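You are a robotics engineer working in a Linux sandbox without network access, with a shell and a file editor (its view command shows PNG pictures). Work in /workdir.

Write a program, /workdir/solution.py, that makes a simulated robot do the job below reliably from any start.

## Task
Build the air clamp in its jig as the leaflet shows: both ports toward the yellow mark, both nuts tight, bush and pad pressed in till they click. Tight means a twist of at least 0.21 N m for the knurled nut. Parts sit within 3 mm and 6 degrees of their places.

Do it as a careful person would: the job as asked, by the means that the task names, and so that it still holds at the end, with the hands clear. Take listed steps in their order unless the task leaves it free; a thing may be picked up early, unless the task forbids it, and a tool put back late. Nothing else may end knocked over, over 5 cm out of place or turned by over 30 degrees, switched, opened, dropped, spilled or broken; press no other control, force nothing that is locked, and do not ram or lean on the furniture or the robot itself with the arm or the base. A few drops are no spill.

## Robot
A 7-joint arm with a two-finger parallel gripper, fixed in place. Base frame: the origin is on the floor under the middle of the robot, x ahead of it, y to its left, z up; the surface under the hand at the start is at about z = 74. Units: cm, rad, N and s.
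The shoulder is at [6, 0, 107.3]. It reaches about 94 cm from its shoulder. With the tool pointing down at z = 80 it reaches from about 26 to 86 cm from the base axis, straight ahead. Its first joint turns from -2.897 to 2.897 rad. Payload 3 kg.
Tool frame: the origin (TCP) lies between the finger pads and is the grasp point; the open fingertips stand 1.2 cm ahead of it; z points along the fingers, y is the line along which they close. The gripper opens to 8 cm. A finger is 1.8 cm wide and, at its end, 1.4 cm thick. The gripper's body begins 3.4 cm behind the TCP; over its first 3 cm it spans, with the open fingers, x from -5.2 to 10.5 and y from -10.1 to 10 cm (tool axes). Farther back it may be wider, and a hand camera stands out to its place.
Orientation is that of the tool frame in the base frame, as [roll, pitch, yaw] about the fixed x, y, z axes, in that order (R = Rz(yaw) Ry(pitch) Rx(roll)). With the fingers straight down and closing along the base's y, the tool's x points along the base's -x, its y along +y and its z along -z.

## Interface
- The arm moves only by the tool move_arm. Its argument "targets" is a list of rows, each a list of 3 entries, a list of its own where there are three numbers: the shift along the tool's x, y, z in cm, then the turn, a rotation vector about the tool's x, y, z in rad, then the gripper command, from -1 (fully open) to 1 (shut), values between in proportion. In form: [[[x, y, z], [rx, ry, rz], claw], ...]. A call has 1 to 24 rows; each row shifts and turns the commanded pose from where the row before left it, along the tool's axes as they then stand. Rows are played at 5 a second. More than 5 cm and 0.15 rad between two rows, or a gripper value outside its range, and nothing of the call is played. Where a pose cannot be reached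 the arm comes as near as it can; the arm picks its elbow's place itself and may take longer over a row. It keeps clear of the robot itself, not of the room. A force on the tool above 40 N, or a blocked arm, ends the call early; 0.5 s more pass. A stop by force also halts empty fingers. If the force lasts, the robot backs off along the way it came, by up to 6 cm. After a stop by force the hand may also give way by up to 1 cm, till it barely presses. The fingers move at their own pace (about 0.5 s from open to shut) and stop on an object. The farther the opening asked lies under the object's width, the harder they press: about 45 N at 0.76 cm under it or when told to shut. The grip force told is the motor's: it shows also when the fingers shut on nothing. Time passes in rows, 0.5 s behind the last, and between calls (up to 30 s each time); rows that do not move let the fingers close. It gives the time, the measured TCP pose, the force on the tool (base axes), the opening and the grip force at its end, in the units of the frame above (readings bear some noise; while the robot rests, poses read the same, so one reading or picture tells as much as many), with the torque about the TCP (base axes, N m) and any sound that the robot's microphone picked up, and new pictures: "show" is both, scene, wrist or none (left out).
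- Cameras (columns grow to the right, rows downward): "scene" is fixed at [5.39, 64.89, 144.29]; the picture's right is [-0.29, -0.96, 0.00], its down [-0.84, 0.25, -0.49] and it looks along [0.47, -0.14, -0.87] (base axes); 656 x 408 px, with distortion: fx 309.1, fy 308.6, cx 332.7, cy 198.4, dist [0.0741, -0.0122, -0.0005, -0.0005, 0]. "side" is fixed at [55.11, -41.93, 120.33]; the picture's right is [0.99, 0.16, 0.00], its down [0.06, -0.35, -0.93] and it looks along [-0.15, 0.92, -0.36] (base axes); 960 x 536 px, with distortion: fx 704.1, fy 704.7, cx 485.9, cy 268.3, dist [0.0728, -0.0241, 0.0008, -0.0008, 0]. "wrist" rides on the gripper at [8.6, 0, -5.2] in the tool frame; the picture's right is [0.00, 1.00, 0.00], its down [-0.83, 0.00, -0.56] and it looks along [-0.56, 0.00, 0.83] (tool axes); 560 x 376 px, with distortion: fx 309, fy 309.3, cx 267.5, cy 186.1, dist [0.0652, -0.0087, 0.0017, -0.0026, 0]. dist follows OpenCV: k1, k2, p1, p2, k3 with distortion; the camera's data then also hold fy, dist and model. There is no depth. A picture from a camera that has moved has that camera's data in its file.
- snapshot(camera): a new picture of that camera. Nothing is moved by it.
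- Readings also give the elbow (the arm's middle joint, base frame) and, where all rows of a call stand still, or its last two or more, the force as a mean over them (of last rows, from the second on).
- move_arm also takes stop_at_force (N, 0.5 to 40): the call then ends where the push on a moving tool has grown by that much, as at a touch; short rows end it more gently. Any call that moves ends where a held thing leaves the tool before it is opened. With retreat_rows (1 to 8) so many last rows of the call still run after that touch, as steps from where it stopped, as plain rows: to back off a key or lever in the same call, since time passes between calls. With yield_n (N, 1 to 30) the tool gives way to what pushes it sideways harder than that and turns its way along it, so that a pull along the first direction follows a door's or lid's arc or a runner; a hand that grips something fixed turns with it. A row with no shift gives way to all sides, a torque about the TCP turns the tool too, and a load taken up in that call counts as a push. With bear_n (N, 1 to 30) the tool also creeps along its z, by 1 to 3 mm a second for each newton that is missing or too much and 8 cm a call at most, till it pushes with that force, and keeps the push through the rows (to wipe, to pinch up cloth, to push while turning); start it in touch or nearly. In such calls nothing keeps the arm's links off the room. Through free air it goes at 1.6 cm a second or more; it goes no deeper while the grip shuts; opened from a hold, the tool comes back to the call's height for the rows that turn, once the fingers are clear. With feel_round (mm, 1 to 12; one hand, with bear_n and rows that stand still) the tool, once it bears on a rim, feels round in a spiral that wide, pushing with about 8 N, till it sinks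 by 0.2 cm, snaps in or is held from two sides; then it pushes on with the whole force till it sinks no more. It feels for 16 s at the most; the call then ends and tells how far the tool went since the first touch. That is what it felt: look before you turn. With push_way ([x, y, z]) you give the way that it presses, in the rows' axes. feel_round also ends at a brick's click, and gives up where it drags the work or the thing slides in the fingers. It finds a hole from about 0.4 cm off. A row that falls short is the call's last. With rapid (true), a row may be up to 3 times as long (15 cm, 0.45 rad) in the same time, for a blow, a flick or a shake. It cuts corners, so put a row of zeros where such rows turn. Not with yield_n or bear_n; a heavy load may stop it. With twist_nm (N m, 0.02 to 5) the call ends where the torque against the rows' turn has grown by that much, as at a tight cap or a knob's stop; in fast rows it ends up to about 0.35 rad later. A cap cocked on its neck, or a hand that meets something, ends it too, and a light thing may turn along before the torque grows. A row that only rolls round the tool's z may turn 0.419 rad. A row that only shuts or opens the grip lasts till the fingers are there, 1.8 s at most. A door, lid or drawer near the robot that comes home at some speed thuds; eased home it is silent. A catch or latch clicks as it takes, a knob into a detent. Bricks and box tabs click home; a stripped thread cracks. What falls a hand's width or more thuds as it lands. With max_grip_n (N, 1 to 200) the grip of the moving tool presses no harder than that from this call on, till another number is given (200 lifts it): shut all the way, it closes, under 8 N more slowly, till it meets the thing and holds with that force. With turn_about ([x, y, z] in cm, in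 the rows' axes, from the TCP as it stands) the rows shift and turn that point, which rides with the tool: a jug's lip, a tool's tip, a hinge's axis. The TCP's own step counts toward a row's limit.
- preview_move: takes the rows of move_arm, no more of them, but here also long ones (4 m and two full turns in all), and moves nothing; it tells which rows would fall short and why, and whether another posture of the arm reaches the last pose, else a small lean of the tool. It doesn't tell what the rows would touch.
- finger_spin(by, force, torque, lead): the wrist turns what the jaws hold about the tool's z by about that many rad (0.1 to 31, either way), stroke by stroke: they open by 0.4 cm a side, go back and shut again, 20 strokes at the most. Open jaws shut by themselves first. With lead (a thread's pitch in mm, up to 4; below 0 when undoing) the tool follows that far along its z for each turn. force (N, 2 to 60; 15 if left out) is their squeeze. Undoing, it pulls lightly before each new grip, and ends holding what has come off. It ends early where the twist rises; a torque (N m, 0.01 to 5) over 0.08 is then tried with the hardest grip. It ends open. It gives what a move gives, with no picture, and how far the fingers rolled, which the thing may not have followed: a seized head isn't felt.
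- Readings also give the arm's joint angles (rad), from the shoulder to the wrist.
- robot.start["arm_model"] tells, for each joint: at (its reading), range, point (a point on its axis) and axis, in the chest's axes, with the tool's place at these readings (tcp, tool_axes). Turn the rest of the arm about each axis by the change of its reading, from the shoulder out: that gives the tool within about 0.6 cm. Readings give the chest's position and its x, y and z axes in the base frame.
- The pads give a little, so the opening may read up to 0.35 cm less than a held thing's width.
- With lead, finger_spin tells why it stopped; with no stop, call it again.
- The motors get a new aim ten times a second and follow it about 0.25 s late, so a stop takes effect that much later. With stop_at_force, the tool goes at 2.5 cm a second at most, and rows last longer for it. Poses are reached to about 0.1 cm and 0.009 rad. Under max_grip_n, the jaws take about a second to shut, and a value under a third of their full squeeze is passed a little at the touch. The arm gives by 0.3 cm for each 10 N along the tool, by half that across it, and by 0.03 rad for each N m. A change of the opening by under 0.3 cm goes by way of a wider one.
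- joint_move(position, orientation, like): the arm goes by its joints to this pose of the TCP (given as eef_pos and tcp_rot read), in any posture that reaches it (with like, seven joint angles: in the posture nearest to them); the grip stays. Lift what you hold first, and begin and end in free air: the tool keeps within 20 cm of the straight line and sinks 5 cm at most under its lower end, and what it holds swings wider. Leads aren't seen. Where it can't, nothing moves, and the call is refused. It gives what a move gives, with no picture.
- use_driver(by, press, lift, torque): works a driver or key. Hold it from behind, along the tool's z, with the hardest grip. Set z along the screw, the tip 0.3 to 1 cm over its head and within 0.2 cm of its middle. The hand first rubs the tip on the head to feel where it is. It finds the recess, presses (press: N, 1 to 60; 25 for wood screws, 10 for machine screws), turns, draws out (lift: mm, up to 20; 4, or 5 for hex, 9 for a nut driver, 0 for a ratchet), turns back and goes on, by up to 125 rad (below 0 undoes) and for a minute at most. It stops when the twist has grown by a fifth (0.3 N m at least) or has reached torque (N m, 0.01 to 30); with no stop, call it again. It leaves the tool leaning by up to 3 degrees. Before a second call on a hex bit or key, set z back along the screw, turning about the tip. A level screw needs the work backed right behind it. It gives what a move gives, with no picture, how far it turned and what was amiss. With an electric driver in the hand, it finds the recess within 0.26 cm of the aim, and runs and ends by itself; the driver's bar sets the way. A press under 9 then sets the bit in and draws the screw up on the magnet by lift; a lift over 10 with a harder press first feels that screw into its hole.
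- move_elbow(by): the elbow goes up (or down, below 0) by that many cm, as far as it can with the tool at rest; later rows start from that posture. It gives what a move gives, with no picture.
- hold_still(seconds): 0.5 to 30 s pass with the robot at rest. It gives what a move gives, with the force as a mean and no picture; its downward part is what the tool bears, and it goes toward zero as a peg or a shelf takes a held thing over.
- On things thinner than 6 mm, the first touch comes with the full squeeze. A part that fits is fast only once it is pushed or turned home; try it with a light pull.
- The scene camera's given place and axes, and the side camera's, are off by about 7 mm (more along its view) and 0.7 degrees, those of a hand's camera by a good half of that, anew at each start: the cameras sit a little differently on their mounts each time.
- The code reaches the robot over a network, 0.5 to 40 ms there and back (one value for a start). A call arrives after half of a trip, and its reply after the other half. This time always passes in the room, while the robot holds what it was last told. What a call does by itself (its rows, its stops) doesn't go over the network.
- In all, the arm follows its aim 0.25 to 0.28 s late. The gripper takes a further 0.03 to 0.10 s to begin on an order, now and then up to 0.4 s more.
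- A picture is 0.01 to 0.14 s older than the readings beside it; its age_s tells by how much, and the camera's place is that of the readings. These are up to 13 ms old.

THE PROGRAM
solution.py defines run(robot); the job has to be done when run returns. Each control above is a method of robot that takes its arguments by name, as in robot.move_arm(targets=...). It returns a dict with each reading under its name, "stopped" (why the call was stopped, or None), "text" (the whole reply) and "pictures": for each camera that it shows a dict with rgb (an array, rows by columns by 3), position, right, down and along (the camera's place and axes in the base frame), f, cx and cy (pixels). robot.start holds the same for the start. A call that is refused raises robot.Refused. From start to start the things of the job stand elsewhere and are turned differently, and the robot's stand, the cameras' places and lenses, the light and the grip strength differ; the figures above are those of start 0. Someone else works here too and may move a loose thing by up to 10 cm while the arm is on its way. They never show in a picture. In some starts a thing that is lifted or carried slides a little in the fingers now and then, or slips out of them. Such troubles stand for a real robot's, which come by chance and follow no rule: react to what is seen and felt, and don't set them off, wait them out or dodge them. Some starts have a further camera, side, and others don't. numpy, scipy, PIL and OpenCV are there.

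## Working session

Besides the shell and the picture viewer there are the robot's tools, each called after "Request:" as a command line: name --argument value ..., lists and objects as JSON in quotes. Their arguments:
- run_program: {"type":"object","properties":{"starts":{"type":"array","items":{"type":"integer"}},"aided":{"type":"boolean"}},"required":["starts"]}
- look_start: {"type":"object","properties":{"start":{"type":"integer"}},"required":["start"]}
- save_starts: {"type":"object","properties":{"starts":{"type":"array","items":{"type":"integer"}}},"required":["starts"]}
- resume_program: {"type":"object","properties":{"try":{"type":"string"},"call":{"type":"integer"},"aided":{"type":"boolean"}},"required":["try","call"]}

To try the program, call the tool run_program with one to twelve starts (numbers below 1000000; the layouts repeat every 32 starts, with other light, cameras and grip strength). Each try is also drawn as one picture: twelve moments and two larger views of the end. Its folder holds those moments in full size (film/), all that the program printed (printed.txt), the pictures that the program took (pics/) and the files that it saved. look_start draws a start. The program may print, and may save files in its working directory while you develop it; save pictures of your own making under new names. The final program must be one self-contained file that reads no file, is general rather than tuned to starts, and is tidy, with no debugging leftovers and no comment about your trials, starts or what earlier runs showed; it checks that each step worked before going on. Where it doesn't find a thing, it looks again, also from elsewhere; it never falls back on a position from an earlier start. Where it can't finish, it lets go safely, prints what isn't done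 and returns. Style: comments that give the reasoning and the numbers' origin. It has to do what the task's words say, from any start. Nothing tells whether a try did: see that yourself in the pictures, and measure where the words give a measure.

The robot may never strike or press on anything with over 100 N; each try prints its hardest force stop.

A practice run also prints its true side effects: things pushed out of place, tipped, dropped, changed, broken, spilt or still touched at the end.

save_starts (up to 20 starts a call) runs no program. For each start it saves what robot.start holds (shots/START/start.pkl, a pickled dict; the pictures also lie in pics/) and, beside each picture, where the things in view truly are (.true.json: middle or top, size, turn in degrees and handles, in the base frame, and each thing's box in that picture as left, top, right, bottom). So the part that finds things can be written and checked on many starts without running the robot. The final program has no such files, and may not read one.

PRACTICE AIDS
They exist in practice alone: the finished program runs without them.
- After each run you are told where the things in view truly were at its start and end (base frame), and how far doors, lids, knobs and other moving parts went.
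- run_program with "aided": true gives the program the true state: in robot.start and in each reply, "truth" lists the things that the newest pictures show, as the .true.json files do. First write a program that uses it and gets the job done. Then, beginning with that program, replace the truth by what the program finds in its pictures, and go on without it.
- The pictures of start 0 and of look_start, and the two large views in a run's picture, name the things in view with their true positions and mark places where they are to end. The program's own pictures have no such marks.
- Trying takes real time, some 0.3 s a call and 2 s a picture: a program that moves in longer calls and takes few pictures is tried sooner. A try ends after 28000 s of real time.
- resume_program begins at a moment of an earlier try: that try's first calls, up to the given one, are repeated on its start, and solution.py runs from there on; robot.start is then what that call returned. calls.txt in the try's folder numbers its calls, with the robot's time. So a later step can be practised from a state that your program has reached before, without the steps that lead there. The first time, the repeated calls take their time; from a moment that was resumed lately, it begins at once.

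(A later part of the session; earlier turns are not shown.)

```bash
cd /workdir; cat src/c_arm.py src/d_room.py
```

```text
# ----------------------------------------------------------------------------------------- arm

HEADING_RANGE = (-1.55, 3.3)    # heading less bearing that keeps joint 7 well within its range
SWIVEL = 0.5                    # of a raised elbow, either way about the line from shoulder to hand
SETTLE = 3                      # resting rows: the arm lags 0.3 s and a picture is 0.14 s old


def wrist_point(tool):
    """Where joints 5 and 6 meet: 20.7 behind the TCP and 8.8 toward the robot (from arm_model)."""
    z = tool.R[:, 2]
    outward = np.cross(polar(bearing(tool.p) + np.pi / 2), z)
    return tool.p - 20.7 * z + 8.8 * unit(outward)


def forearm_spheres(tool):
    """Middles of spheres that cover wrist and forearm, for each place that the elbow may take.

    The wrist lies on the elbow's side of the tool's axis, and the forearm bulges 8.2 along joint 6.
    The forearm's axis starts about 40.7 from the shoulder and 45 from the hand's hub (arm_model).
    """
    z = tool.R[:, 2]
    hub = tool.p - 20.7 * z
    span, out = np.linalg.norm(hub - SHOULDER), unit(hub - SHOULDER)
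    along, side = (span ** 2 + 40.7 ** 2 - 45.0 ** 2) / (2 * span), unit(np.cross(UP, out))
    # With the hand turned half round and pointing out, joint 5 is at its end and the elbow gives way.
    swivels = np.arange(SWIVEL, -1.51 if twist_of(tool) > np.pi and pointing(tool)[0] > 0.6 else -SWIVEL - 0.01, -0.25)
    aside = np.outer(np.cos(swivels), np.cross(out, side)) + np.outer(np.sin(swivels), side)
    elbows = SHOULDER + along * out + np.sqrt(max(40.7 ** 2 - along ** 2, 25.0)) * aside
    # An elbow about in line with the hand lets the wrist stay on the robot's side.
    pins = np.cross(z, elbows - hub)
    pins = unit(np.where(np.linalg.norm(pins, axis=1, keepdims=True) < 8.8, side, pins))
    wrists = hub + 8.8 * np.cross(pins, z)
    back = unit(elbows - wrists)
    return np.vstack([hub, wrists, wrists + 8.2 * pins, wrists + 6.0 * pins + 11.0 * back, wrists + 22.0 * back])


def stretch(tool):
    """Shoulder to wrist; 71.9 with the arm straight (from arm_model)."""
    return float(np.linalg.norm(wrist_point(tool) - SHOULDER))


def pointing(tool):
    """The way that the fingers point: away from the shoulder, to the left of that, and up."""
    return turn_z(bearing(tool.p)).T @ tool.R[:, 2]


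def twist_of(tool):
    """The heading relative to the bearing, on the branch that joint 7 allows."""
    middle = sum(HEADING_RANGE) / 2
    return middle + wrap(heading_of(tool.R) - bearing(tool.p) - middle)


class Arm:
    """Moves the tool to poses in the base frame. `aim` is the commanded pose, `tool` the measured."""

    def __init__(self, robot):
        self.robot, self.reading = robot, robot.start
        self.mount = Mount(robot.start)
        self.aim, self.claw = self.tool, -1.0
        self.sounds = []
        self.stuck = False                           # a row has fallen short since the last unwinding

    @property
    def tool(self):
        return tool_pose(self.reading)

    @property
    def opening(self):
        return self.reading["opening"]

    @property
    def clicked(self):
        """Whether the last sound of a press fit was that of its going home."""
        return bool(self.sounds) and self.sounds[-1] != "pop"

    @property
    def leaning(self):
        """Whether a link of the arm touched something in the last call."""
        return "leant on" in self.reading.get("text", "")

    @property
    def flipped(self):
        """Whether joint 5 has turned the wrist over, as it does for a hand that points far out."""
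        return abs(self.reading["joint angles"][4]) > np.pi / 2

    def play(self, poses, look=False, rest=0, **options):
        """Runs through the poses, a row each. Returns why it stopped early, or None."""
        poses = list(poses)
        poses += [poses[-1] if poses else self.aim] * max(rest, SETTLE * look)
        while poses:
            rows, first = [], self.aim
            for pose in poses[:24]:
                step = self.aim.inverse() @ pose
                rows.append([step.p.tolist(), Rotation.from_matrix(step.R).as_rotvec().tolist(), self.claw])
                self.aim = Pose(pose.p, Rotation.from_matrix(pose.R).as_matrix())
            poses = poses[24:]
            if look and not poses:
                options["show"] = "wrist"
            self.reading = self.robot.move_arm(targets=rows, **options)
            heard = "".join(re.findall(r"heard:.*", self.reading["text"]))
            self.sounds += re.findall(r"snap|click|pop", heard)
            stopped, way = self.reading["stopped"], self.aim.p - first.p
            if "out of reach" in self.reading["text"]:
                stopped, self.stuck = stopped or "out of reach", True
            if stopped and "row's line" in stopped and way.any():      # the robot tells where its aim is now
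                self.aim = Pose(first.p + way * ((self.tool.p - first.p) @ way) / (way @ way), self.aim.R)
            elif stopped:
                self.aim = self.tool
            if stopped:
                return stopped
        return None

    def reckon(self):
        """Rows are relative, so `aim` drifts on long ways. At rest in free air it is drawn to the tool."""
        turn = Rotation.from_matrix(self.tool.R @ self.aim.R.T).as_rotvec()
        self.aim = self.aim.nudged(np.r_[0.7 * (self.tool.p - self.aim.p), 0.4 * turn])

    def raise_elbow(self):
        """The elbow stays where the last swing left it, maybe far out to a side; it belongs on top."""
        side = polar(bearing(self.tool.apply((0, 0, -20.7))) + np.pi / 2)
        if abs((self.reading["elbow"] - SHOULDER) @ side) > 7.0:     # 0.3 rad of swivel
            self.reading = self.robot.move_elbow(by=20.0)

    def unwind(self, height):
        """Goes by the joints into the plain posture: fingers down, elbow on top, joints 3 and 5 at zero."""
        direction = float(bearing(self.tool.p))
        for radius in (50.0, 58.0, 43.0):            # it may find no way to one of these
            with suppress(self.robot.Refused):
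                self.reading = self.robot.joint_move(
                    position=(SHOULDER * (1, 1, 0) + polar(direction, radius) + UP * height).tolist(),
                    orientation=Rotation.from_matrix(tool_axes(direction)).as_euler("xyz").tolist(),
                    like=[direction, 0.0, 0.0, 2.2, 0.0, 1.2, 0.0])
                break
        self.aim, self.stuck = self.tool, False

    def line(self, goal, step=3.0, start=None):
        """Poses along the straight way to the goal; rows stay within 5 cm and 0.15 rad."""
        start = start or self.aim
        turn = Rotation.from_matrix(goal.R @ start.R.T).as_rotvec()
        count = int(max(np.linalg.norm(goal.p - start.p) / step, np.linalg.norm(turn) / 0.12)) + 1
        return [start.nudged(np.r_[goal.p - start.p, turn] * k / count) for k in range(1, count + 1)]

    def swing(self, goal, start=None):
        """Poses round the shoulder to the goal, with the hand turning the way joint 7 can."""
        ends = []
        for pose in (start or self.aim, goal):
            lean = Rotation.from_matrix(tool_axes(heading_of(pose.R)).T @ pose.R).as_rotvec()
            ends.append(np.r_[bearing(pose.p), apart(pose.p, SHOULDER), pose.p[2], twist_of(pose), lean])
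        a, b = ends
        way = np.hypot(np.linalg.norm(b[1:3] - a[1:3]), (b[0] - a[0]) * max(a[1], b[1]))
        turn = np.hypot(b[0] + b[3] - a[0] - a[3], np.linalg.norm(b[4:] - a[4:]))
        count = int(1.25 * max(way / 4.2, turn / 0.135)) + 1
        poses = []
        for k in range(1, count + 1):
            share = k / count
            s = a + (b - a) * (share - 0.2 * np.sin(2 * np.pi * share) / (2 * np.pi))   # eased ends
            place = SHOULDER * (1, 1, 0) + polar(s[0], s[1]) + UP * s[2]
            poses.append(Pose(place, tool_axes(s[0] + s[3]) @ rotation(s[4:])))
        return poses

    def view(self, held=None):
        """A picture from where the arm rests, taken with the last move if that asked for one."""
        if "wrist" not in self.reading["pictures"] or self.reading["stopped"]:
            self.play([], look=True)
        return View(self.reading, self.mount, held)

    def set_opening(self, opening):
        """Takes effect with the next rows."""
        self.claw = float(np.clip(1.0 - opening / 4.0, -1.0, 1.0))

    def feel(self, goal, force, speed=2.5, **options):
        """Goes straight to the goal at `speed` cm/s; True if a touch of `force` ended that early.

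        The last 5 mm go at 0.8 cm/s at most, so that a touch there is a soft one.
        """
        way = goal.p - self.aim.p
        poses = self.line(goal, min(speed, 0.8) / 5)
        if np.linalg.norm(way) > 0.7:
            near = goal.shifted(-0.5 * way / np.linalg.norm(way))
            poses = self.line(near, speed / 5) + self.line(goal, min(speed, 0.8) / 5, near)
        return bool(self.play(poses, stop_at_force=force, **options))

    def roll(self, angle, step=0.4, **options):
        """Turns about the tool's z; positive is the way a nut goes on. Such rows may turn 0.419 rad."""
        count, start = int(abs(angle) / step) + 1, self.aim
        return self.play([start @ standing(0, 0, 0, angle * k / count) for k in range(1, count + 1)], **options)

    def trim(self, miss, within):
        """Friction leaves the arm up to 1 mm off its aim; the aim is set off till `miss()` is small."""
        for _ in range(5):
            if np.linalg.norm(miss()) < within or self.leaning:
                return
            self.play(self.line(self.aim.shifted(0.7 * miss())), rest=2)


# ---------------------------------------------------------------------------------------- room

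def open_edges(view, parts, bench_z):
    """A view's edges at bench level, less those of the parts: a block may lie in line with a border."""
    places, normals, lengths = view.edges_on(bench_z)
    shown = view.clear(np.c_[places, np.full(len(places), bench_z + 0.15)], parts)
    return places[shown], normals[shown], lengths[shown]


def find_line(edges, origin, outward):
    """The nearest long straight edge, 12 to 60 cm from the origin in about that direction.

    Returns a frame on it (y pointing outward) and the edge's points along it, or None.
    """
    (places, normals, lengths), bench_z = edges, origin[2]
    places, bins, best = places - origin[:2], np.arange(12.0, 60.0, 0.2), (0.0, None, None)
    for angle in outward + np.arange(-0.3, 0.3, 0.006):
        normal = polar(angle)[:2]
        aligned = np.abs(normals @ normal) > 0.98
        votes = np.convolve(np.histogram(places[aligned] @ normal, bins, weights=lengths[aligned])[0],
                            (1, 1, 1), "same")
        if votes.max() > best[0]:
            best = votes.max(), angle, bins[np.argmax(votes > 0.6 * votes.max())] + 0.2
    length, angle, distance = best
    if length < 12.0:
        return None
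    frame = standing(*(origin + polar(angle, distance))[:2], bench_z, angle - np.pi / 2)
    local = frame.local(np.c_[places + origin[:2], np.full(len(places), bench_z)])
    on_line = (np.abs(local[:, 1]) < 0.4) & (np.abs(normals @ frame.R[:2, 1]) > 0.98)
    return frame, local[on_line, 0]


def sheet(frame, x0, x1, profile, radius):
    """Spheres covering the surface swept by a profile of (y, z) corners from x0 to x1."""
    section = np.vstack([np.linspace(a, b, int(np.hypot(*np.subtract(a, b)) / 1.5) + 2)
                         for a, b in zip(profile, profile[1:])])
    points = np.array([(x, y, z) for x in np.linspace(x0, x1, int((x1 - x0) / 1.5) + 2) for y, z in section])
    return np.c_[frame.apply(points), np.full(len(points), radius)]


class Room:
    """The bench's borders and what stands on them: the leaflet behind, a cabinet at a side."""
    LEAFLET = (42.0, 19.3, 26.5)             # wide, leaning back, high
    CABINET = (1.7, 25.5)                    # its wall beyond the bench's edge, its top over the bench

    def __init__(self, views, jig, parts):
        self.z, self.borders, obstacles = jig.pose.p[2], [], [np.zeros((0, 4))]
        edges = [np.concatenate(column) for column in zip(*(open_edges(view, parts, self.z) for view in views))]
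        for quarter in range(4):
            line = find_line(edges, jig.pose.p, jig.pose.yaw + quarter * np.pi / 2)
            if line is None:
                continue
            frame, along = line
            self.borders.append(frame)
            if quarter == 1:
                obstacles.append(self._leaflet(frame, along))
            elif quarter != 3:
                obstacles += self._cabinet(frame, views)
        self.spheres = np.vstack(obstacles)

    def _leaflet(self, frame, along):
        """Covers every stretch of the leaflet's width that holds about all of the foot line."""
        width, depth, height = self.LEAFLET
        starts = np.arange(-60.0, 20.0, 0.5)
        held = ((along > starts[:, None]) & (along < starts[:, None] + width)).sum(1)
        likely = starts[held >= 0.98 * held.max()]
        return sheet(frame, likely.min(), likely.max() + width, [(0.0, 0.0), (depth, height)], 0.5)

    def _cabinet(self, frame, views):
        """A cabinet shows as blue just beyond the edge; its drawer handles stand 4 cm proud."""
        gap, height = self.CABINET
        along = np.arange(-45.0, 45.0)
        points = frame.apply(np.c_[along, np.full((len(along), 2), (2.5, 0.0))])
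        blue = seen = 0
        for view in views:
            shown = view.clear(points)
            blue, seen = blue + shown * colours(view.sample(view.project(points)))["blue"], seen + shown
        there = along[blue > 0.5 * seen]
        if len(there) < 8:
            return []
        profile = [(gap, 0.0), (gap, height), (gap + 15.0, height)]
        return [sheet(frame, there.min() - 6.0, there.max() + 6.0, profile, 0.7)]

    def hides(self, point, eye):
        """Whether leaflet or cabinet stand in the line of sight; their spheres lie 1.5 apart."""
        sight = np.linspace(point, eye, 40)[5:, None]
        return np.linalg.norm(sight - self.spheres[:, :3], axis=2).min(initial=99.0) < 1.5

    def inset(self, points):
        """How far inside the nearest border the points lie."""
        return np.min([-border.local(points)[..., 1] for border in self.borders]
                      + [np.full(np.shape(points)[:-1], 99.0)], axis=0)


# The hand in the tool's axes, from the given spans and from side pictures of it.
HAND = np.array([
    (-2.1, 2.1, -10.4, 10.4, -5.0, -PALM), (-2.7, 2.7, -10.4, 10.4, -7.0, -5.0),
    (-3.2, 3.2, -10.4, 10.4, -10.0, -7.0), (-5.2, -2.6, -1.5, 1.5, -7.8, -4.4),          # body, plug
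    (7.3, 10.8, -1.3, 1.3, -7.5, -4.2), (3.0, 7.3, -1.3, 1.3, -10.0, -5.5),              # camera, stalk
    (-4.5, 4.5, -4.5, 4.5, -16.0, -10.0), (-3.0, 3.0, -10.0, 11.0, -16.0, -10.0)])       # flange, cable
HAND_CORNERS = np.array([(box[i], box[j], box[k]) for box in HAND for i in (0, 1) for j in (2, 3) for k in (4, 5)])
WRIST_RADIUS = 5.5


def box_gap(boxes, spheres):
    """Least distance between boxes and spheres (x, y, z, radius) in the same axes."""
    if not len(spheres):
        return np.inf
    boxes = np.asarray(boxes)[:, None]
    out = np.maximum(boxes[..., 0::2] - spheres[:, :3], spheres[:, :3] - boxes[..., 1::2])
    distance = np.linalg.norm(np.maximum(out, 0), axis=2) + np.minimum(out.max(2), 0)
    return float((distance - spheres[:, 3]).min())


def spheres_in(frame, spheres, reach):
    local = np.c_[frame.local(spheres[:, :3]), spheres[:, 3]]
    return local[np.abs(local[:, :3]).max(1) < reach]


def tips_height(tool):
    return tool.apply([(-PAD_HALF, 0, TIP), (PAD_HALF, 0, TIP)])[:, 2].min()


def clearance(tool, opening, spheres, bench_z, own=None):
    """Least gap between hand or wrist and the obstacles. `own` is the part between the fingers."""
    every = spheres if own is None else np.vstack([spheres, own])
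    links = forearm_spheres(tool)
    tall = every[every[:, 2] > links[:, 2].min() - WRIST_RADIUS - 3.0]
    if own is not None:     # the grip sets how low the fingertips go; only what is higher is in their way
        spheres = spheres[spheres[:, 2] > tips_height(tool)]
    return min(box_gap(finger_boxes(opening), spheres_in(tool, spheres, 10.0)),
               box_gap(HAND, spheres_in(tool, every, 18.0)),
               tool.apply(HAND_CORNERS)[:, 2].min() - bench_z,
               links[:, 2].min() - WRIST_RADIUS - bench_z,
               (np.linalg.norm(tall[:, None, :3] - links, axis=2) - tall[:, 3:]).min(initial=99) - WRIST_RADIUS)
```

```bash
cd /workdir; cat src/f_job.py
```

```text
# ------------------------------------------------------------------------------------ handling

KINDS = ["rear block", "front block", "barrel", "piston", "ring", "ring", "spacer", "bush", "nut", "nut",
         "pad", "holder"]
CLEAR_Z = 30.0                  # over the bench: the fingers then pass over leaflet and cabinet
PEGS, PEG_SEAT = (-2.2, 2.2), 1.8            # where the washers lie on their holder


class Worker:
    """Knows where the parts are; fetches, carries and puts them down."""

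    def __init__(self, robot):
        self.robot, self.arm = robot, Arm(robot)
        self.bench_z, self.room, self.jig, self.held = BENCH_Z, None, None, None
        self.parts, self.wanted = [], list(KINDS)
        self.barred = []                             # tool poses that the arm could not get down to

    def loose(self, kind):
        return [part for part in self.parts if part.kind == kind and not part.fitted]

    def missing(self):
        kinds = list(self.wanted)
        for part in self.parts:
            if part.kind in kinds:
                kinds.remove(part.kind)
        return kinds

    # ---- looking

    def look(self):
        return self.arm.view(self.held)

    def look_from(self, tool):
        """For views from high up; one that falls a little short does as well."""
        self.straighten(tool)
        stopped = self.arm.play(self.arm.swing(tool), look=True)
        if stopped and not self.arm.stuck:
            raise Trouble("stopped while looking round: " + stopped)
        self.arm.reckon()
        return self.look()

    def over(self, direction, radius, height=33.0):
        """Tipped back by 0.3 rad, the camera looks nearly straight down."""
        place = SHOULDER * (1, 1, 0) + polar(direction, radius) + UP * (self.bench_z + height)
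        return Pose(place, tool_axes(direction, -0.3))

    def aimed_at(self, point, twist, lean, distance):
        R = tool_axes(bearing(point) + twist, lean)
        camera = Pose(R=R) @ self.arm.mount.pose
        return Pose(point - distance * camera.R[:, 2] - camera.p, R)

    def overview(self, shift=0.0):
        """Seven overlapping views of the bench round the jig; `shift` gives other standpoints."""
        middle = bearing(self.jig.pose.p) + 0.15 * shift
        return [self.look_from(self.over(middle + turn, radius - 5 * abs(shift))) for turn, radius in
                ((-0.5, 46), (0, 44), (0.5, 46), (0.45, 66), (0.15, 66), (-0.15, 66), (-0.45, 66))]

    def rise(self, height):
        aim = self.arm.aim
        self.arm.play(self.arm.line(aim.shifted(UP * max(self.bench_z + height - aim.p[2], 0.0)), 2.5))

    def survey(self):
        """Finds the jig, calibrates the camera on it, then finds the parts and the bench's borders."""
        self.rise(36.0)
        start = bearing(self.arm.tool.p)
        for radius, turn in [(r, t) for r in (52, 64, 42) for t in (0.0, 0.5, -0.5, 1.0, -1.0, 1.5, -1.5)]:
            self.jig = find_jig(self.look_from(self.over(start + turn, radius, 36.0)), self.bench_z)
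            if self.jig:
                break
        else:
            raise Trouble("the jig was not found")
        self.jig.fitted, self.parts = True, [self.jig]
        views = self.overview()
        # Seen with the hand turned all ways, the jig shows up the error of the camera's mount.
        close = [self.look_from(self.aimed_at(self.jig.pose.p + UP, *how)) for how in
                 ((-1.3, 0.0, 29), (0, -0.35, 26), (1.5, -0.1, 28), (3.0, -0.5, 26), (2.6, 0.05, 30))]
        fit([self.jig], close, freedom=(1, 1, 0.1, 0, 0, 0.2), search=16, radii=(4, 3, 3, 2, 1.5),
            mount_freedom=(0.4,) * 3 + (0.012,) * 3)
        views += close
        for _ in range(3):
            self.find_missing(views)
            fit(self.parts, views, self.parts, freedom=(1, 1, 0.05, 0, 0, 0.2), search=0, radii=(2, 2, 1.5, 1.5),
                mount_freedom=(0.2,) * 3 + (0.006,) * 3)
            self.parts = [part for part in self.parts if part.fitted or support(part, views, self.parts)[0] > 0.62]
            if not self.missing():
                break
        self.bench_z = float(np.median([part.pose.p[2] for part in self.parts]))
        for part in self.parts:
            part.pose.p[2] = self.bench_z
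        self.room = Room(views, self.jig, self.parts)
        if self.missing():
            self.search()
        self.wanted += ["washer"] * len(PEGS)
        self.parts += [Part("washer", Pose(), peg) for peg in PEGS]
        self.follow_holder()

    def find_missing(self, views):
        self.parts += find_parts(self.missing(), views, Plan(self.jig.pose.p, 50.0, 0.15), self.bench_z, self.parts)

    def follow_holder(self):
        """Black on black, the washers hardly show; they are where their holder's pegs are."""
        for part in self.loose("washer"):
            if part.peg:
                part.pose = self.loose("holder")[0].pose @ standing(part.peg, 0, PEG_SEAT)

    def check_pegs(self):
        """A washer may have dropped back onto a peg. It shows 0.6 of its outline there, a bare peg 0.25."""
        holder = self.loose("holder")[0]
        views = list(self.views_of(holder.middle, 21.0))
        fit([holder], views, self.parts)
        for peg in set(PEGS) - {part.peg for part in self.parts}:
            washer = Part("washer", holder.pose @ standing(peg, 0, PEG_SEAT), peg)
            if "washer" in self.missing() and support(washer, views, self.parts)[0] > 0.42:
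                self.parts.append(washer)

    def gone(self, part, views):
        """Whether a loose part's place is in plain view, and the part is not there."""
        if part.fitted or part.held or part.peg:
            return False
        score, seen = support(part, views, self.parts)
        return seen > 0.7 and score < 0.3

    def floors(self):
        """The bench and the other level faces that a dropped part may lie on: (height, test for points)."""
        def over(part):
            return lambda points: (np.abs(part.pose.local(points)[..., :2]) < FACES[part.kind][:2]).all(-1)

        return [(self.bench_z, lambda points: self.room.inset(points) > 0.6)] + [
            (part.pose.p[2] + FACES[part.kind][2], over(part))
            for part in self.parts if part.kind in FACES and part.pose.tilt < ASKEW]

    def views_of(self, point, nearest, twists=(-1.0, 0.9, 2.8), leans=(0.0, -0.3, 0.3)):
        """Views of a point from about these sides, each from as near as the hand has room and a free sight."""
        spheres = self.obstacles()

        def suits(tool):
            return (reachable(tool) and clearance(tool, 8.0, spheres, self.bench_z) > 2.0
                    and not self.room.hides(point, (tool @ self.arm.mount.pose).p))

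        for twist in twists:
            tools = (self.aimed_at(point, twist + off, lean, distance)
                     for distance, off, lean in product(np.arange(nearest, 50.0, 3.0), (0.0, 0.6, -0.6), leans))
            for tool in islice(filter(suits, tools), 1):
                with suppress(Mishap):
                    self.travel(tool, 8.0)
                yield self.look()

    def examine(self, guess):
        """Finds out from close by whether a part is about there, and how it lies."""
        self.parts.append(guess)                     # the hand has to keep off it
        views = list(self.views_of(guess.middle, 20.0 + guess.shape.reach))
        self.parts.remove(guess)
        if guess.kind in RESTS:
            plan = Plan(guess.middle, 3.0 + guess.shape.reach, 0.15)
            places = stray_places(guess.kind, views, plan, self.floors(), self.parts)
            part = recognise(guess, places[:2], views, self.parts)
        else:
            part = recognise_block(guess, views, self.parts)
        if part:
            self.parts.append(part)
        return part

    def search(self, near=None):
        """Looks for what has been moved or dropped: round `near`, all over the bench, on the jig, and again."""
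        plan, tried = Plan(self.jig.pose.p, 50.0, 0.15), []
        self.rise(CLEAR_Z)
        for shift in (None, 0.0, "jig", 1.0, -1.0)[near is None:]:
            if shift is None:
                radius = np.clip(apart(near, SHOULDER) - 6.0, 38.0, 66.0)
                views = [self.look_from(self.over(bearing(near) + side / radius, radius - back, CLEAR_Z))
                         for side, back in ((-11.0, 0.0), (0.0, 6.0), (11.0, 0.0))]
            elif shift == "jig":
                views = list(self.views_of(self.jig.pose.p + UP * 5.0, 30.0))
            else:
                views = self.overview(shift)
            self.parts = [part for part in self.parts if not self.gone(part, views)]
            self.parts += find_parts([kind for kind in self.missing() if kind not in RESTS], views, plan,
                                     self.bench_z, self.parts)
            if "washer" in self.missing() and self.loose("holder") and shift in (None, 0.0):
                self.check_pegs()
            for kind in [kind for kind in GRIPS if kind in self.missing()]:
                guesses = find_parts([kind], views, plan, self.bench_z, self.parts)
                guesses += [Part(kind, Pose(place)) for place in stray_places(kind, views, plan, self.floors(), self.parts)]
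                fresh = (guess for guess in guesses if kind in self.missing()
                         and all(apart(guess.pose.p, place) > 1.5 for other, place in tried if other == kind))
                for guess in islice(fresh, 3):
                    tried.append((kind, guess.pose.p))
                    self.examine(guess)
            self.rise(CLEAR_Z)
            if not self.missing():
                return self.follow_holder()
        raise Trouble("not found: " + ", ".join(self.missing()))

    # ---- moving

    def obstacles(self, without=(), extra=()):
        """Spheres on everything that stands. The hand comes from above, so it cannot go under an overhang."""
        found = [self.room.spheres]
        for part in [*self.parts, *extra]:
            if not part.held and part not in without:
                drops = np.arange(0.0, max(part.floor - self.bench_z, 0.1), 1.3)
                found += [part.spheres(part.pose.shifted(-UP * drop)) for drop in drops]
        return np.vstack(found)

    def straighten(self, goal):
        """From a joint's end or a flipped wrist, rows may not find the way back; a joint move does."""
        arm = self.arm
        if arm.stuck or (arm.flipped and pointing(goal)[0] < 0.4):
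            self.rise(CLEAR_Z + 5.0)                 # it may sink by 5 cm on the way
            arm.unwind(self.bench_z + CLEAR_Z + 5.0)

    def route(self, goal):
        """The pose to rise to, and the swing from there to over the goal: as low as hand and load can pass."""
        aim, spheres = self.arm.aim, self.obstacles()

        def free(tool):
            gap = clearance(tool, 8.0, spheres, self.bench_z)
            if self.held:
                shape = self.held.shape
                body = np.c_[shape.low, shape.high].reshape(1, 6)
                gap = min(gap, box_gap(body, spheres_in(tool @ self.held.pose, spheres, 20.0)))
            return gap > 1.8

        z = max(min(aim.p[2], self.bench_z + 20.0), goal.p[2])
        while True:
            start = Pose([*aim.p[:2], max(z, aim.p[2])], aim.R)
            across = self.arm.swing(Pose([*goal.p[:2], z], goal.R), start)
            if z >= self.bench_z + CLEAR_Z or all(map(free, across)):
                return start, across
            z += 2.0

    def travel(self, goal, opening=None):
        """Up, round and down to the goal; a second time, from the plain posture, if the arm gets stuck."""
        arm = self.arm
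        for _ in range(2):
            self.straighten(goal)
            start, across = self.route(goal)
            stopped = arm.play(arm.line(start, 2.5), rest=1)
            if opening:                              # only now: lower down the fingers may lack the room
                arm.set_opening(opening)
            stopped = stopped or arm.play(across, rest=1)
            if not stopped:
                arm.raise_elbow()
                stopped = arm.play(arm.line(goal, 1.6), look=True)
            if not arm.stuck:
                break
        if stopped or arm.leaning:
            raise Mishap("stopped on the way: " + (stopped or "the arm touched something"))
        arm.reckon()

    # ---- taking

    def astray(self, part):
        """Whether a loose part has fallen over, or has landed on the jig or the clamp."""
        return not part.fitted and (part.pose.tilt > ASKEW or (part.floor > self.bench_z + 0.5 and not part.peg))

    def options(self, part, pose, play=None, without=(), extra=()):
        spheres = self.obstacles([part, *without], extra)
        if pose is part.pose and self.astray(part) and part.kind in RESTS:
            options = (drags if part.lodged else cross_grips)(part, spheres, self.bench_z)
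        else:
            options = grip_options(part, pose, play or GRIPS[part.kind].play, spheres, self.bench_z)
        return {key: (merit, tool) for key, (merit, tool) in options.items()
                if not any(tool.resembles(other) for other in self.barred)}

    def movable(self):
        return [part for part in self.parts if part.kind in GRIPS and not (part.fitted or self.astray(part))]

    def make_room(self, part, pose, play=None):
        """The ways to get at the part at `pose`; loose parts that leave it none are first moved aside."""
        def gap(tool, other, there):
            return clearance(tool, GRIPS[part.kind].width + 1.6, other.spheres(there), -np.inf)

        for _ in range(3):
            options = self.options(part, pose, play)
            if options:
                return options
            movable = [other for other in self.movable() if other is not part]
            ways = sorted(self.options(part, pose, play, movable).values(), key=lambda way: -way[0])
            if not ways:
                break
            _, tool = min(ways, key=lambda way: sum(gap(way[1], other, other.pose) < 0.5 for other in movable))
            for other in movable:
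                if gap(tool, other, other.pose) < 0.5:
                    self.restage(other, lambda there, _: gap(tool, other, there) > 2.5)
        raise Trouble("there is no room for the hand at the " + part.kind)

    def restage(self, part, suits):
        """Carries a part to the roomiest place for which suits(pose, ways to hold it there) holds."""
        take = self.options(part, part.pose)
        turns = (0.0,) if GRIPS[part.kind].turns is None else (0.0, np.pi, np.pi / 2, -np.pi / 2)
        for place, turn in product(self.free_places(part)[:40], turns):
            pose = standing(*place, bearing(place) + turn)
            there = self.options(part, pose)
            pairs = pairings(take, there)
            if pairs and suits(pose, there):
                self.pick(part, pairs[0][1])
                return self.set_down(pose, pairs[0][2])
        raise Trouble("there is no place to put the " + part.kind)

    def stand_up(self, part):
        """Puts a stray part on the bench, tipped toward upright; one that lies upside down needs this twice."""
        part.lodged = not self.options(part, part.pose, None, self.movable())
        if part.lodged:
            return self.dislodge(part)
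        holds = [(merit, tool.inverse() @ part.pose) for merit, tool in self.make_room(part, part.pose).values()]
        hold, pose, tool = landing(part, holds, self.free_places(part)[:12], self.obstacles([part]), self.bench_z)
        self.pick(part, part.pose @ hold.inverse())
        self.set_down(pose, tool)
        self.settle(part)

    def dislodge(self, part):
        """Draws a part that no grip gets at off whatever it leans on, and finds it again."""
        arm = self.arm
        (_, *stroke), (_, tool) = max(self.make_room(part, part.pose).items(), key=lambda option: option[1][0])
        self.travel(tool.shifted(UP * 5.0), 0.1)
        arm.feel(tool.shifted(UP * 0.5), 4.0)
        arm.feel(tool.shifted(-UP * 0.6), 3.0, 0.8)
        arm.play(arm.line(arm.aim.shifted(stroke), 0.2), bear_n=3.0, push_way=(-UP @ tool.R).tolist())
        if arm.stuck:
            self.barred.append(tool)
        arm.feel(arm.aim.shifted(UP * 5.0), 10.0)
        self.parts.remove(part)
        self.search(part.middle)

    def settle(self, part):
        """A round part that was let go askew is looked at anew: it may have dropped either way, or rolled."""
        if part.kind in RESTS:
            self.parts.remove(part)
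            tilt = min(RESTS[part.kind], key=lambda rest: abs(rest - part.pose.tilt))
            if not self.examine(resting(part.kind, np.r_[part.middle[:2], self.bench_z], tilt, part.azimuth)):
                self.search(part.pose.p)

    def fetch(self, kind, put):
        """Takes a loose part in one of the ways that `put` offers; returns the tool pose for putting it.

        Where no way of holding it suits both places, it is first set down somewhere roomier.
        """
        for _ in range(3):
            takes = [(part, self.options(part, part.pose)) for part in self.loose(kind)]
            choices = [(*pair, part) for part, take in takes for pair in pairings(take, put)[:1]]
            if choices:
                _, take, tool, part = max(choices, key=lambda choice: choice[0])
                self.pick(part, take)
                return tool
            part, take = max(takes, key=lambda entry: len(entry[1]))
            if take:
                self.restage(part, lambda _, there: any(there[key][0] > put[key][0] - 0.3 for key in put if key in there))
            else:
                self.make_room(part, part.pose)
        raise Trouble("there is no way to carry the " + kind)

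    def free_places(self, part):
        """Places on the bench in easy reach and well inside its borders, the roomiest first."""
        spheres, middle = self.obstacles([part]), bearing(self.jig.pose.p)
        places = [SHOULDER * (1, 1, 0) + polar(middle + turn, radius) + UP * self.bench_z
                  for turn in np.arange(-0.6, 0.61, 0.08) for radius in range(42, 70, 4)]
        room = [min(np.hypot(*(spheres[:, :2] - place[:2]).T).min(), self.room.inset(place) - 2.0, 12.0)
                - 0.03 * apart(place, part.world(self.arm.tool).p) for place in places]
        return [places[k] for k in np.argsort(room)[::-1]]

    def locate(self, part, views, search):
        """Refits a part that is about to be taken, and makes sure that it is there."""
        shown = self.loose("holder")[0] if part.peg else part
        fit([shown], views, self.parts, search=search)
        if support(shown, views[-1:], self.parts)[0] < 0.35:
            self.parts.remove(shown)
            raise Mishap("the " + shown.kind + " is not where it was")
        self.follow_holder()

    def pick(self, part, tool):
        arm, grip = self.arm, GRIPS[part.kind]
        offset = part.pose.inverse() @ tool.shifted(-0.22 * UP * bool(part.peg))     # room for a deeper grip
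        self.travel(tool.shifted(UP * 7.0), grip.width + 2 * grip.play)
        views = [self.look()]
        self.locate(part, views, 10)
        goal = part.pose @ offset
        if arm.feel(goal, 6.0, look=True) or arm.leaning:
            if arm.tool.p[2] > goal.p[2] + 0.3 or arm.leaning:
                self.barred.append(goal)
                raise Mishap("the arm touched something on its way to the " + part.kind)
            offset = part.pose.inverse() @ Pose([*goal.p[:2], arm.tool.p[2] + 0.05], goal.R)
        views.append(self.look())
        self.locate(part, views, 0)
        arm.trim(lambda: (part.pose @ offset).p - arm.tool.p, 0.1)
        arm.claw = 1.0
        arm.play([], rest=3)
        if not -0.45 < arm.opening - grip.width < 0.2:
            arm.set_opening(grip.width + 2 * grip.play)
            arm.play([], rest=3)
            self.parts.remove(part)
            raise Mishap("the fingers missed the " + part.kind)
        part.pose, part.held, part.peg, self.held = arm.tool.inverse() @ part.pose, True, None, part
        arm.play(arm.line(arm.aim.shifted(UP * 3.0), 1.0), look=True)
        self.measure_held(self.look())

    def holding(self):
        return self.arm.opening > GRIPS[self.held.kind].width - 0.6

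    def measure_held(self, view):
        """One picture tells little of depth and tilt, so these are kept unless the part has plainly slid."""
        part, before = self.held, self.held.pose
        if not self.holding():
            raise Mishap("the " + part.kind + " slipped out")
        fit([part], [view], self.parts, (0.3, 0.3, 0.3, 0.1, 0.1, 0.02), search=16)
        slid, score = part.pose, support(part, [view], self.parts)[0]
        part.pose = before
        fit([part], [view], self.parts, (0.1, 0.1, 0, 0.01, 0.01, 0.01), search=8)
        gain = score - support(part, [view], self.parts)[0]
        if gain > (-0.03 if abs(before.local(slid.p)[2]) > 0.25 else 0.15):
            part.pose = slid
        view.carried = [Part(part.kind, part.world(view.tool))]
        if (before.inverse() @ part.pose).tilt > 0.1:
            raise Mishap("the " + part.kind + " has tipped in the fingers")

    # ---- putting

    def tool_for(self, pose, planned):
        """The tool pose near the planned one that brings the held part to this pose."""
        part = self.held
        if GRIPS[part.kind].turns is None:           # a round part may be turned any way
            axis = (planned @ part.pose).R[:, 2]
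            pose = Pose(pose.p, rotation(np.cross(axis, pose.R[:, 2])) @ (planned @ part.pose).R)
        return pose @ part.pose.inverse()

    def height(self):
        return self.held.world(self.arm.tool).p[2]

    def lower(self, z, force=6.0, speed=1.2):
        """Lowers the held part by feel until its underside is at z; True if it touched before."""
        return self.arm.feel(self.arm.aim.shifted(UP * (z - self.height())), force, speed, rest=2)

    def let_go(self, pose, play=0.3):
        """Takes the load off the part, opens the fingers and rises; the part is then at about `pose`."""
        arm, part = self.arm, self.held
        if arm.aim.p[2] < arm.tool.p[2] - 0.12:
            arm.play([Pose([*arm.aim.p[:2], arm.tool.p[2]], arm.aim.R)], rest=1)
        arm.set_opening(GRIPS[part.kind].width + 2 * play)
        arm.play([], rest=2)
        part.pose, part.held, self.held = pose, False, None
        if arm.feel(arm.aim.shifted(UP * 5.0), 10.0, look=True):
            raise Mishap("the hand caught on something as it left the " + part.kind)

    def set_down(self, pose, planned):
        """Puts the held part on the bench."""
        self.travel(self.tool_for(pose.shifted(UP * 2.0), planned))
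        self.measure_held(self.look())
        sink = tips_height(self.arm.tool) - self.bench_z         # the fingertips may reach below the part
        self.lower(max(pose.p[2] - 0.4, self.height() - sink), 4.0)
        self.let_go(Pose([*self.held.world(self.arm.tool).p[:2], pose.p[2]], pose.R), 0.5)

    def empty_hand(self):
        """Puts down what the hand still holds; what has slipped out counts as missing."""
        arm, part = self.arm, self.held
        arm.play([], rest=3)
        if part and self.holding():
            _, pose, tool = landing(part, [(0.0, part.pose)], self.free_places(part)[:12], self.obstacles(), self.bench_z)
            self.set_down(pose, tool)
            self.settle(part)
        elif part:
            self.parts.remove(part)
            self.held = None

    def recover(self):
        """After a mishap: empties the hand, finds out anew where things are and stands up what has fallen."""
        near = self.arm.tool.p
        self.empty_hand()
        self.search(near)
        for _ in range(12):                          # a wedged ring comes out by only 5 mm or so at a time
            fallen = [part for part in self.parts if part.kind in GRIPS and self.astray(part)]
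            if not fallen:
                return
            self.stand_up(fallen[0])
        raise Trouble("a fallen part does not stay upright")
```

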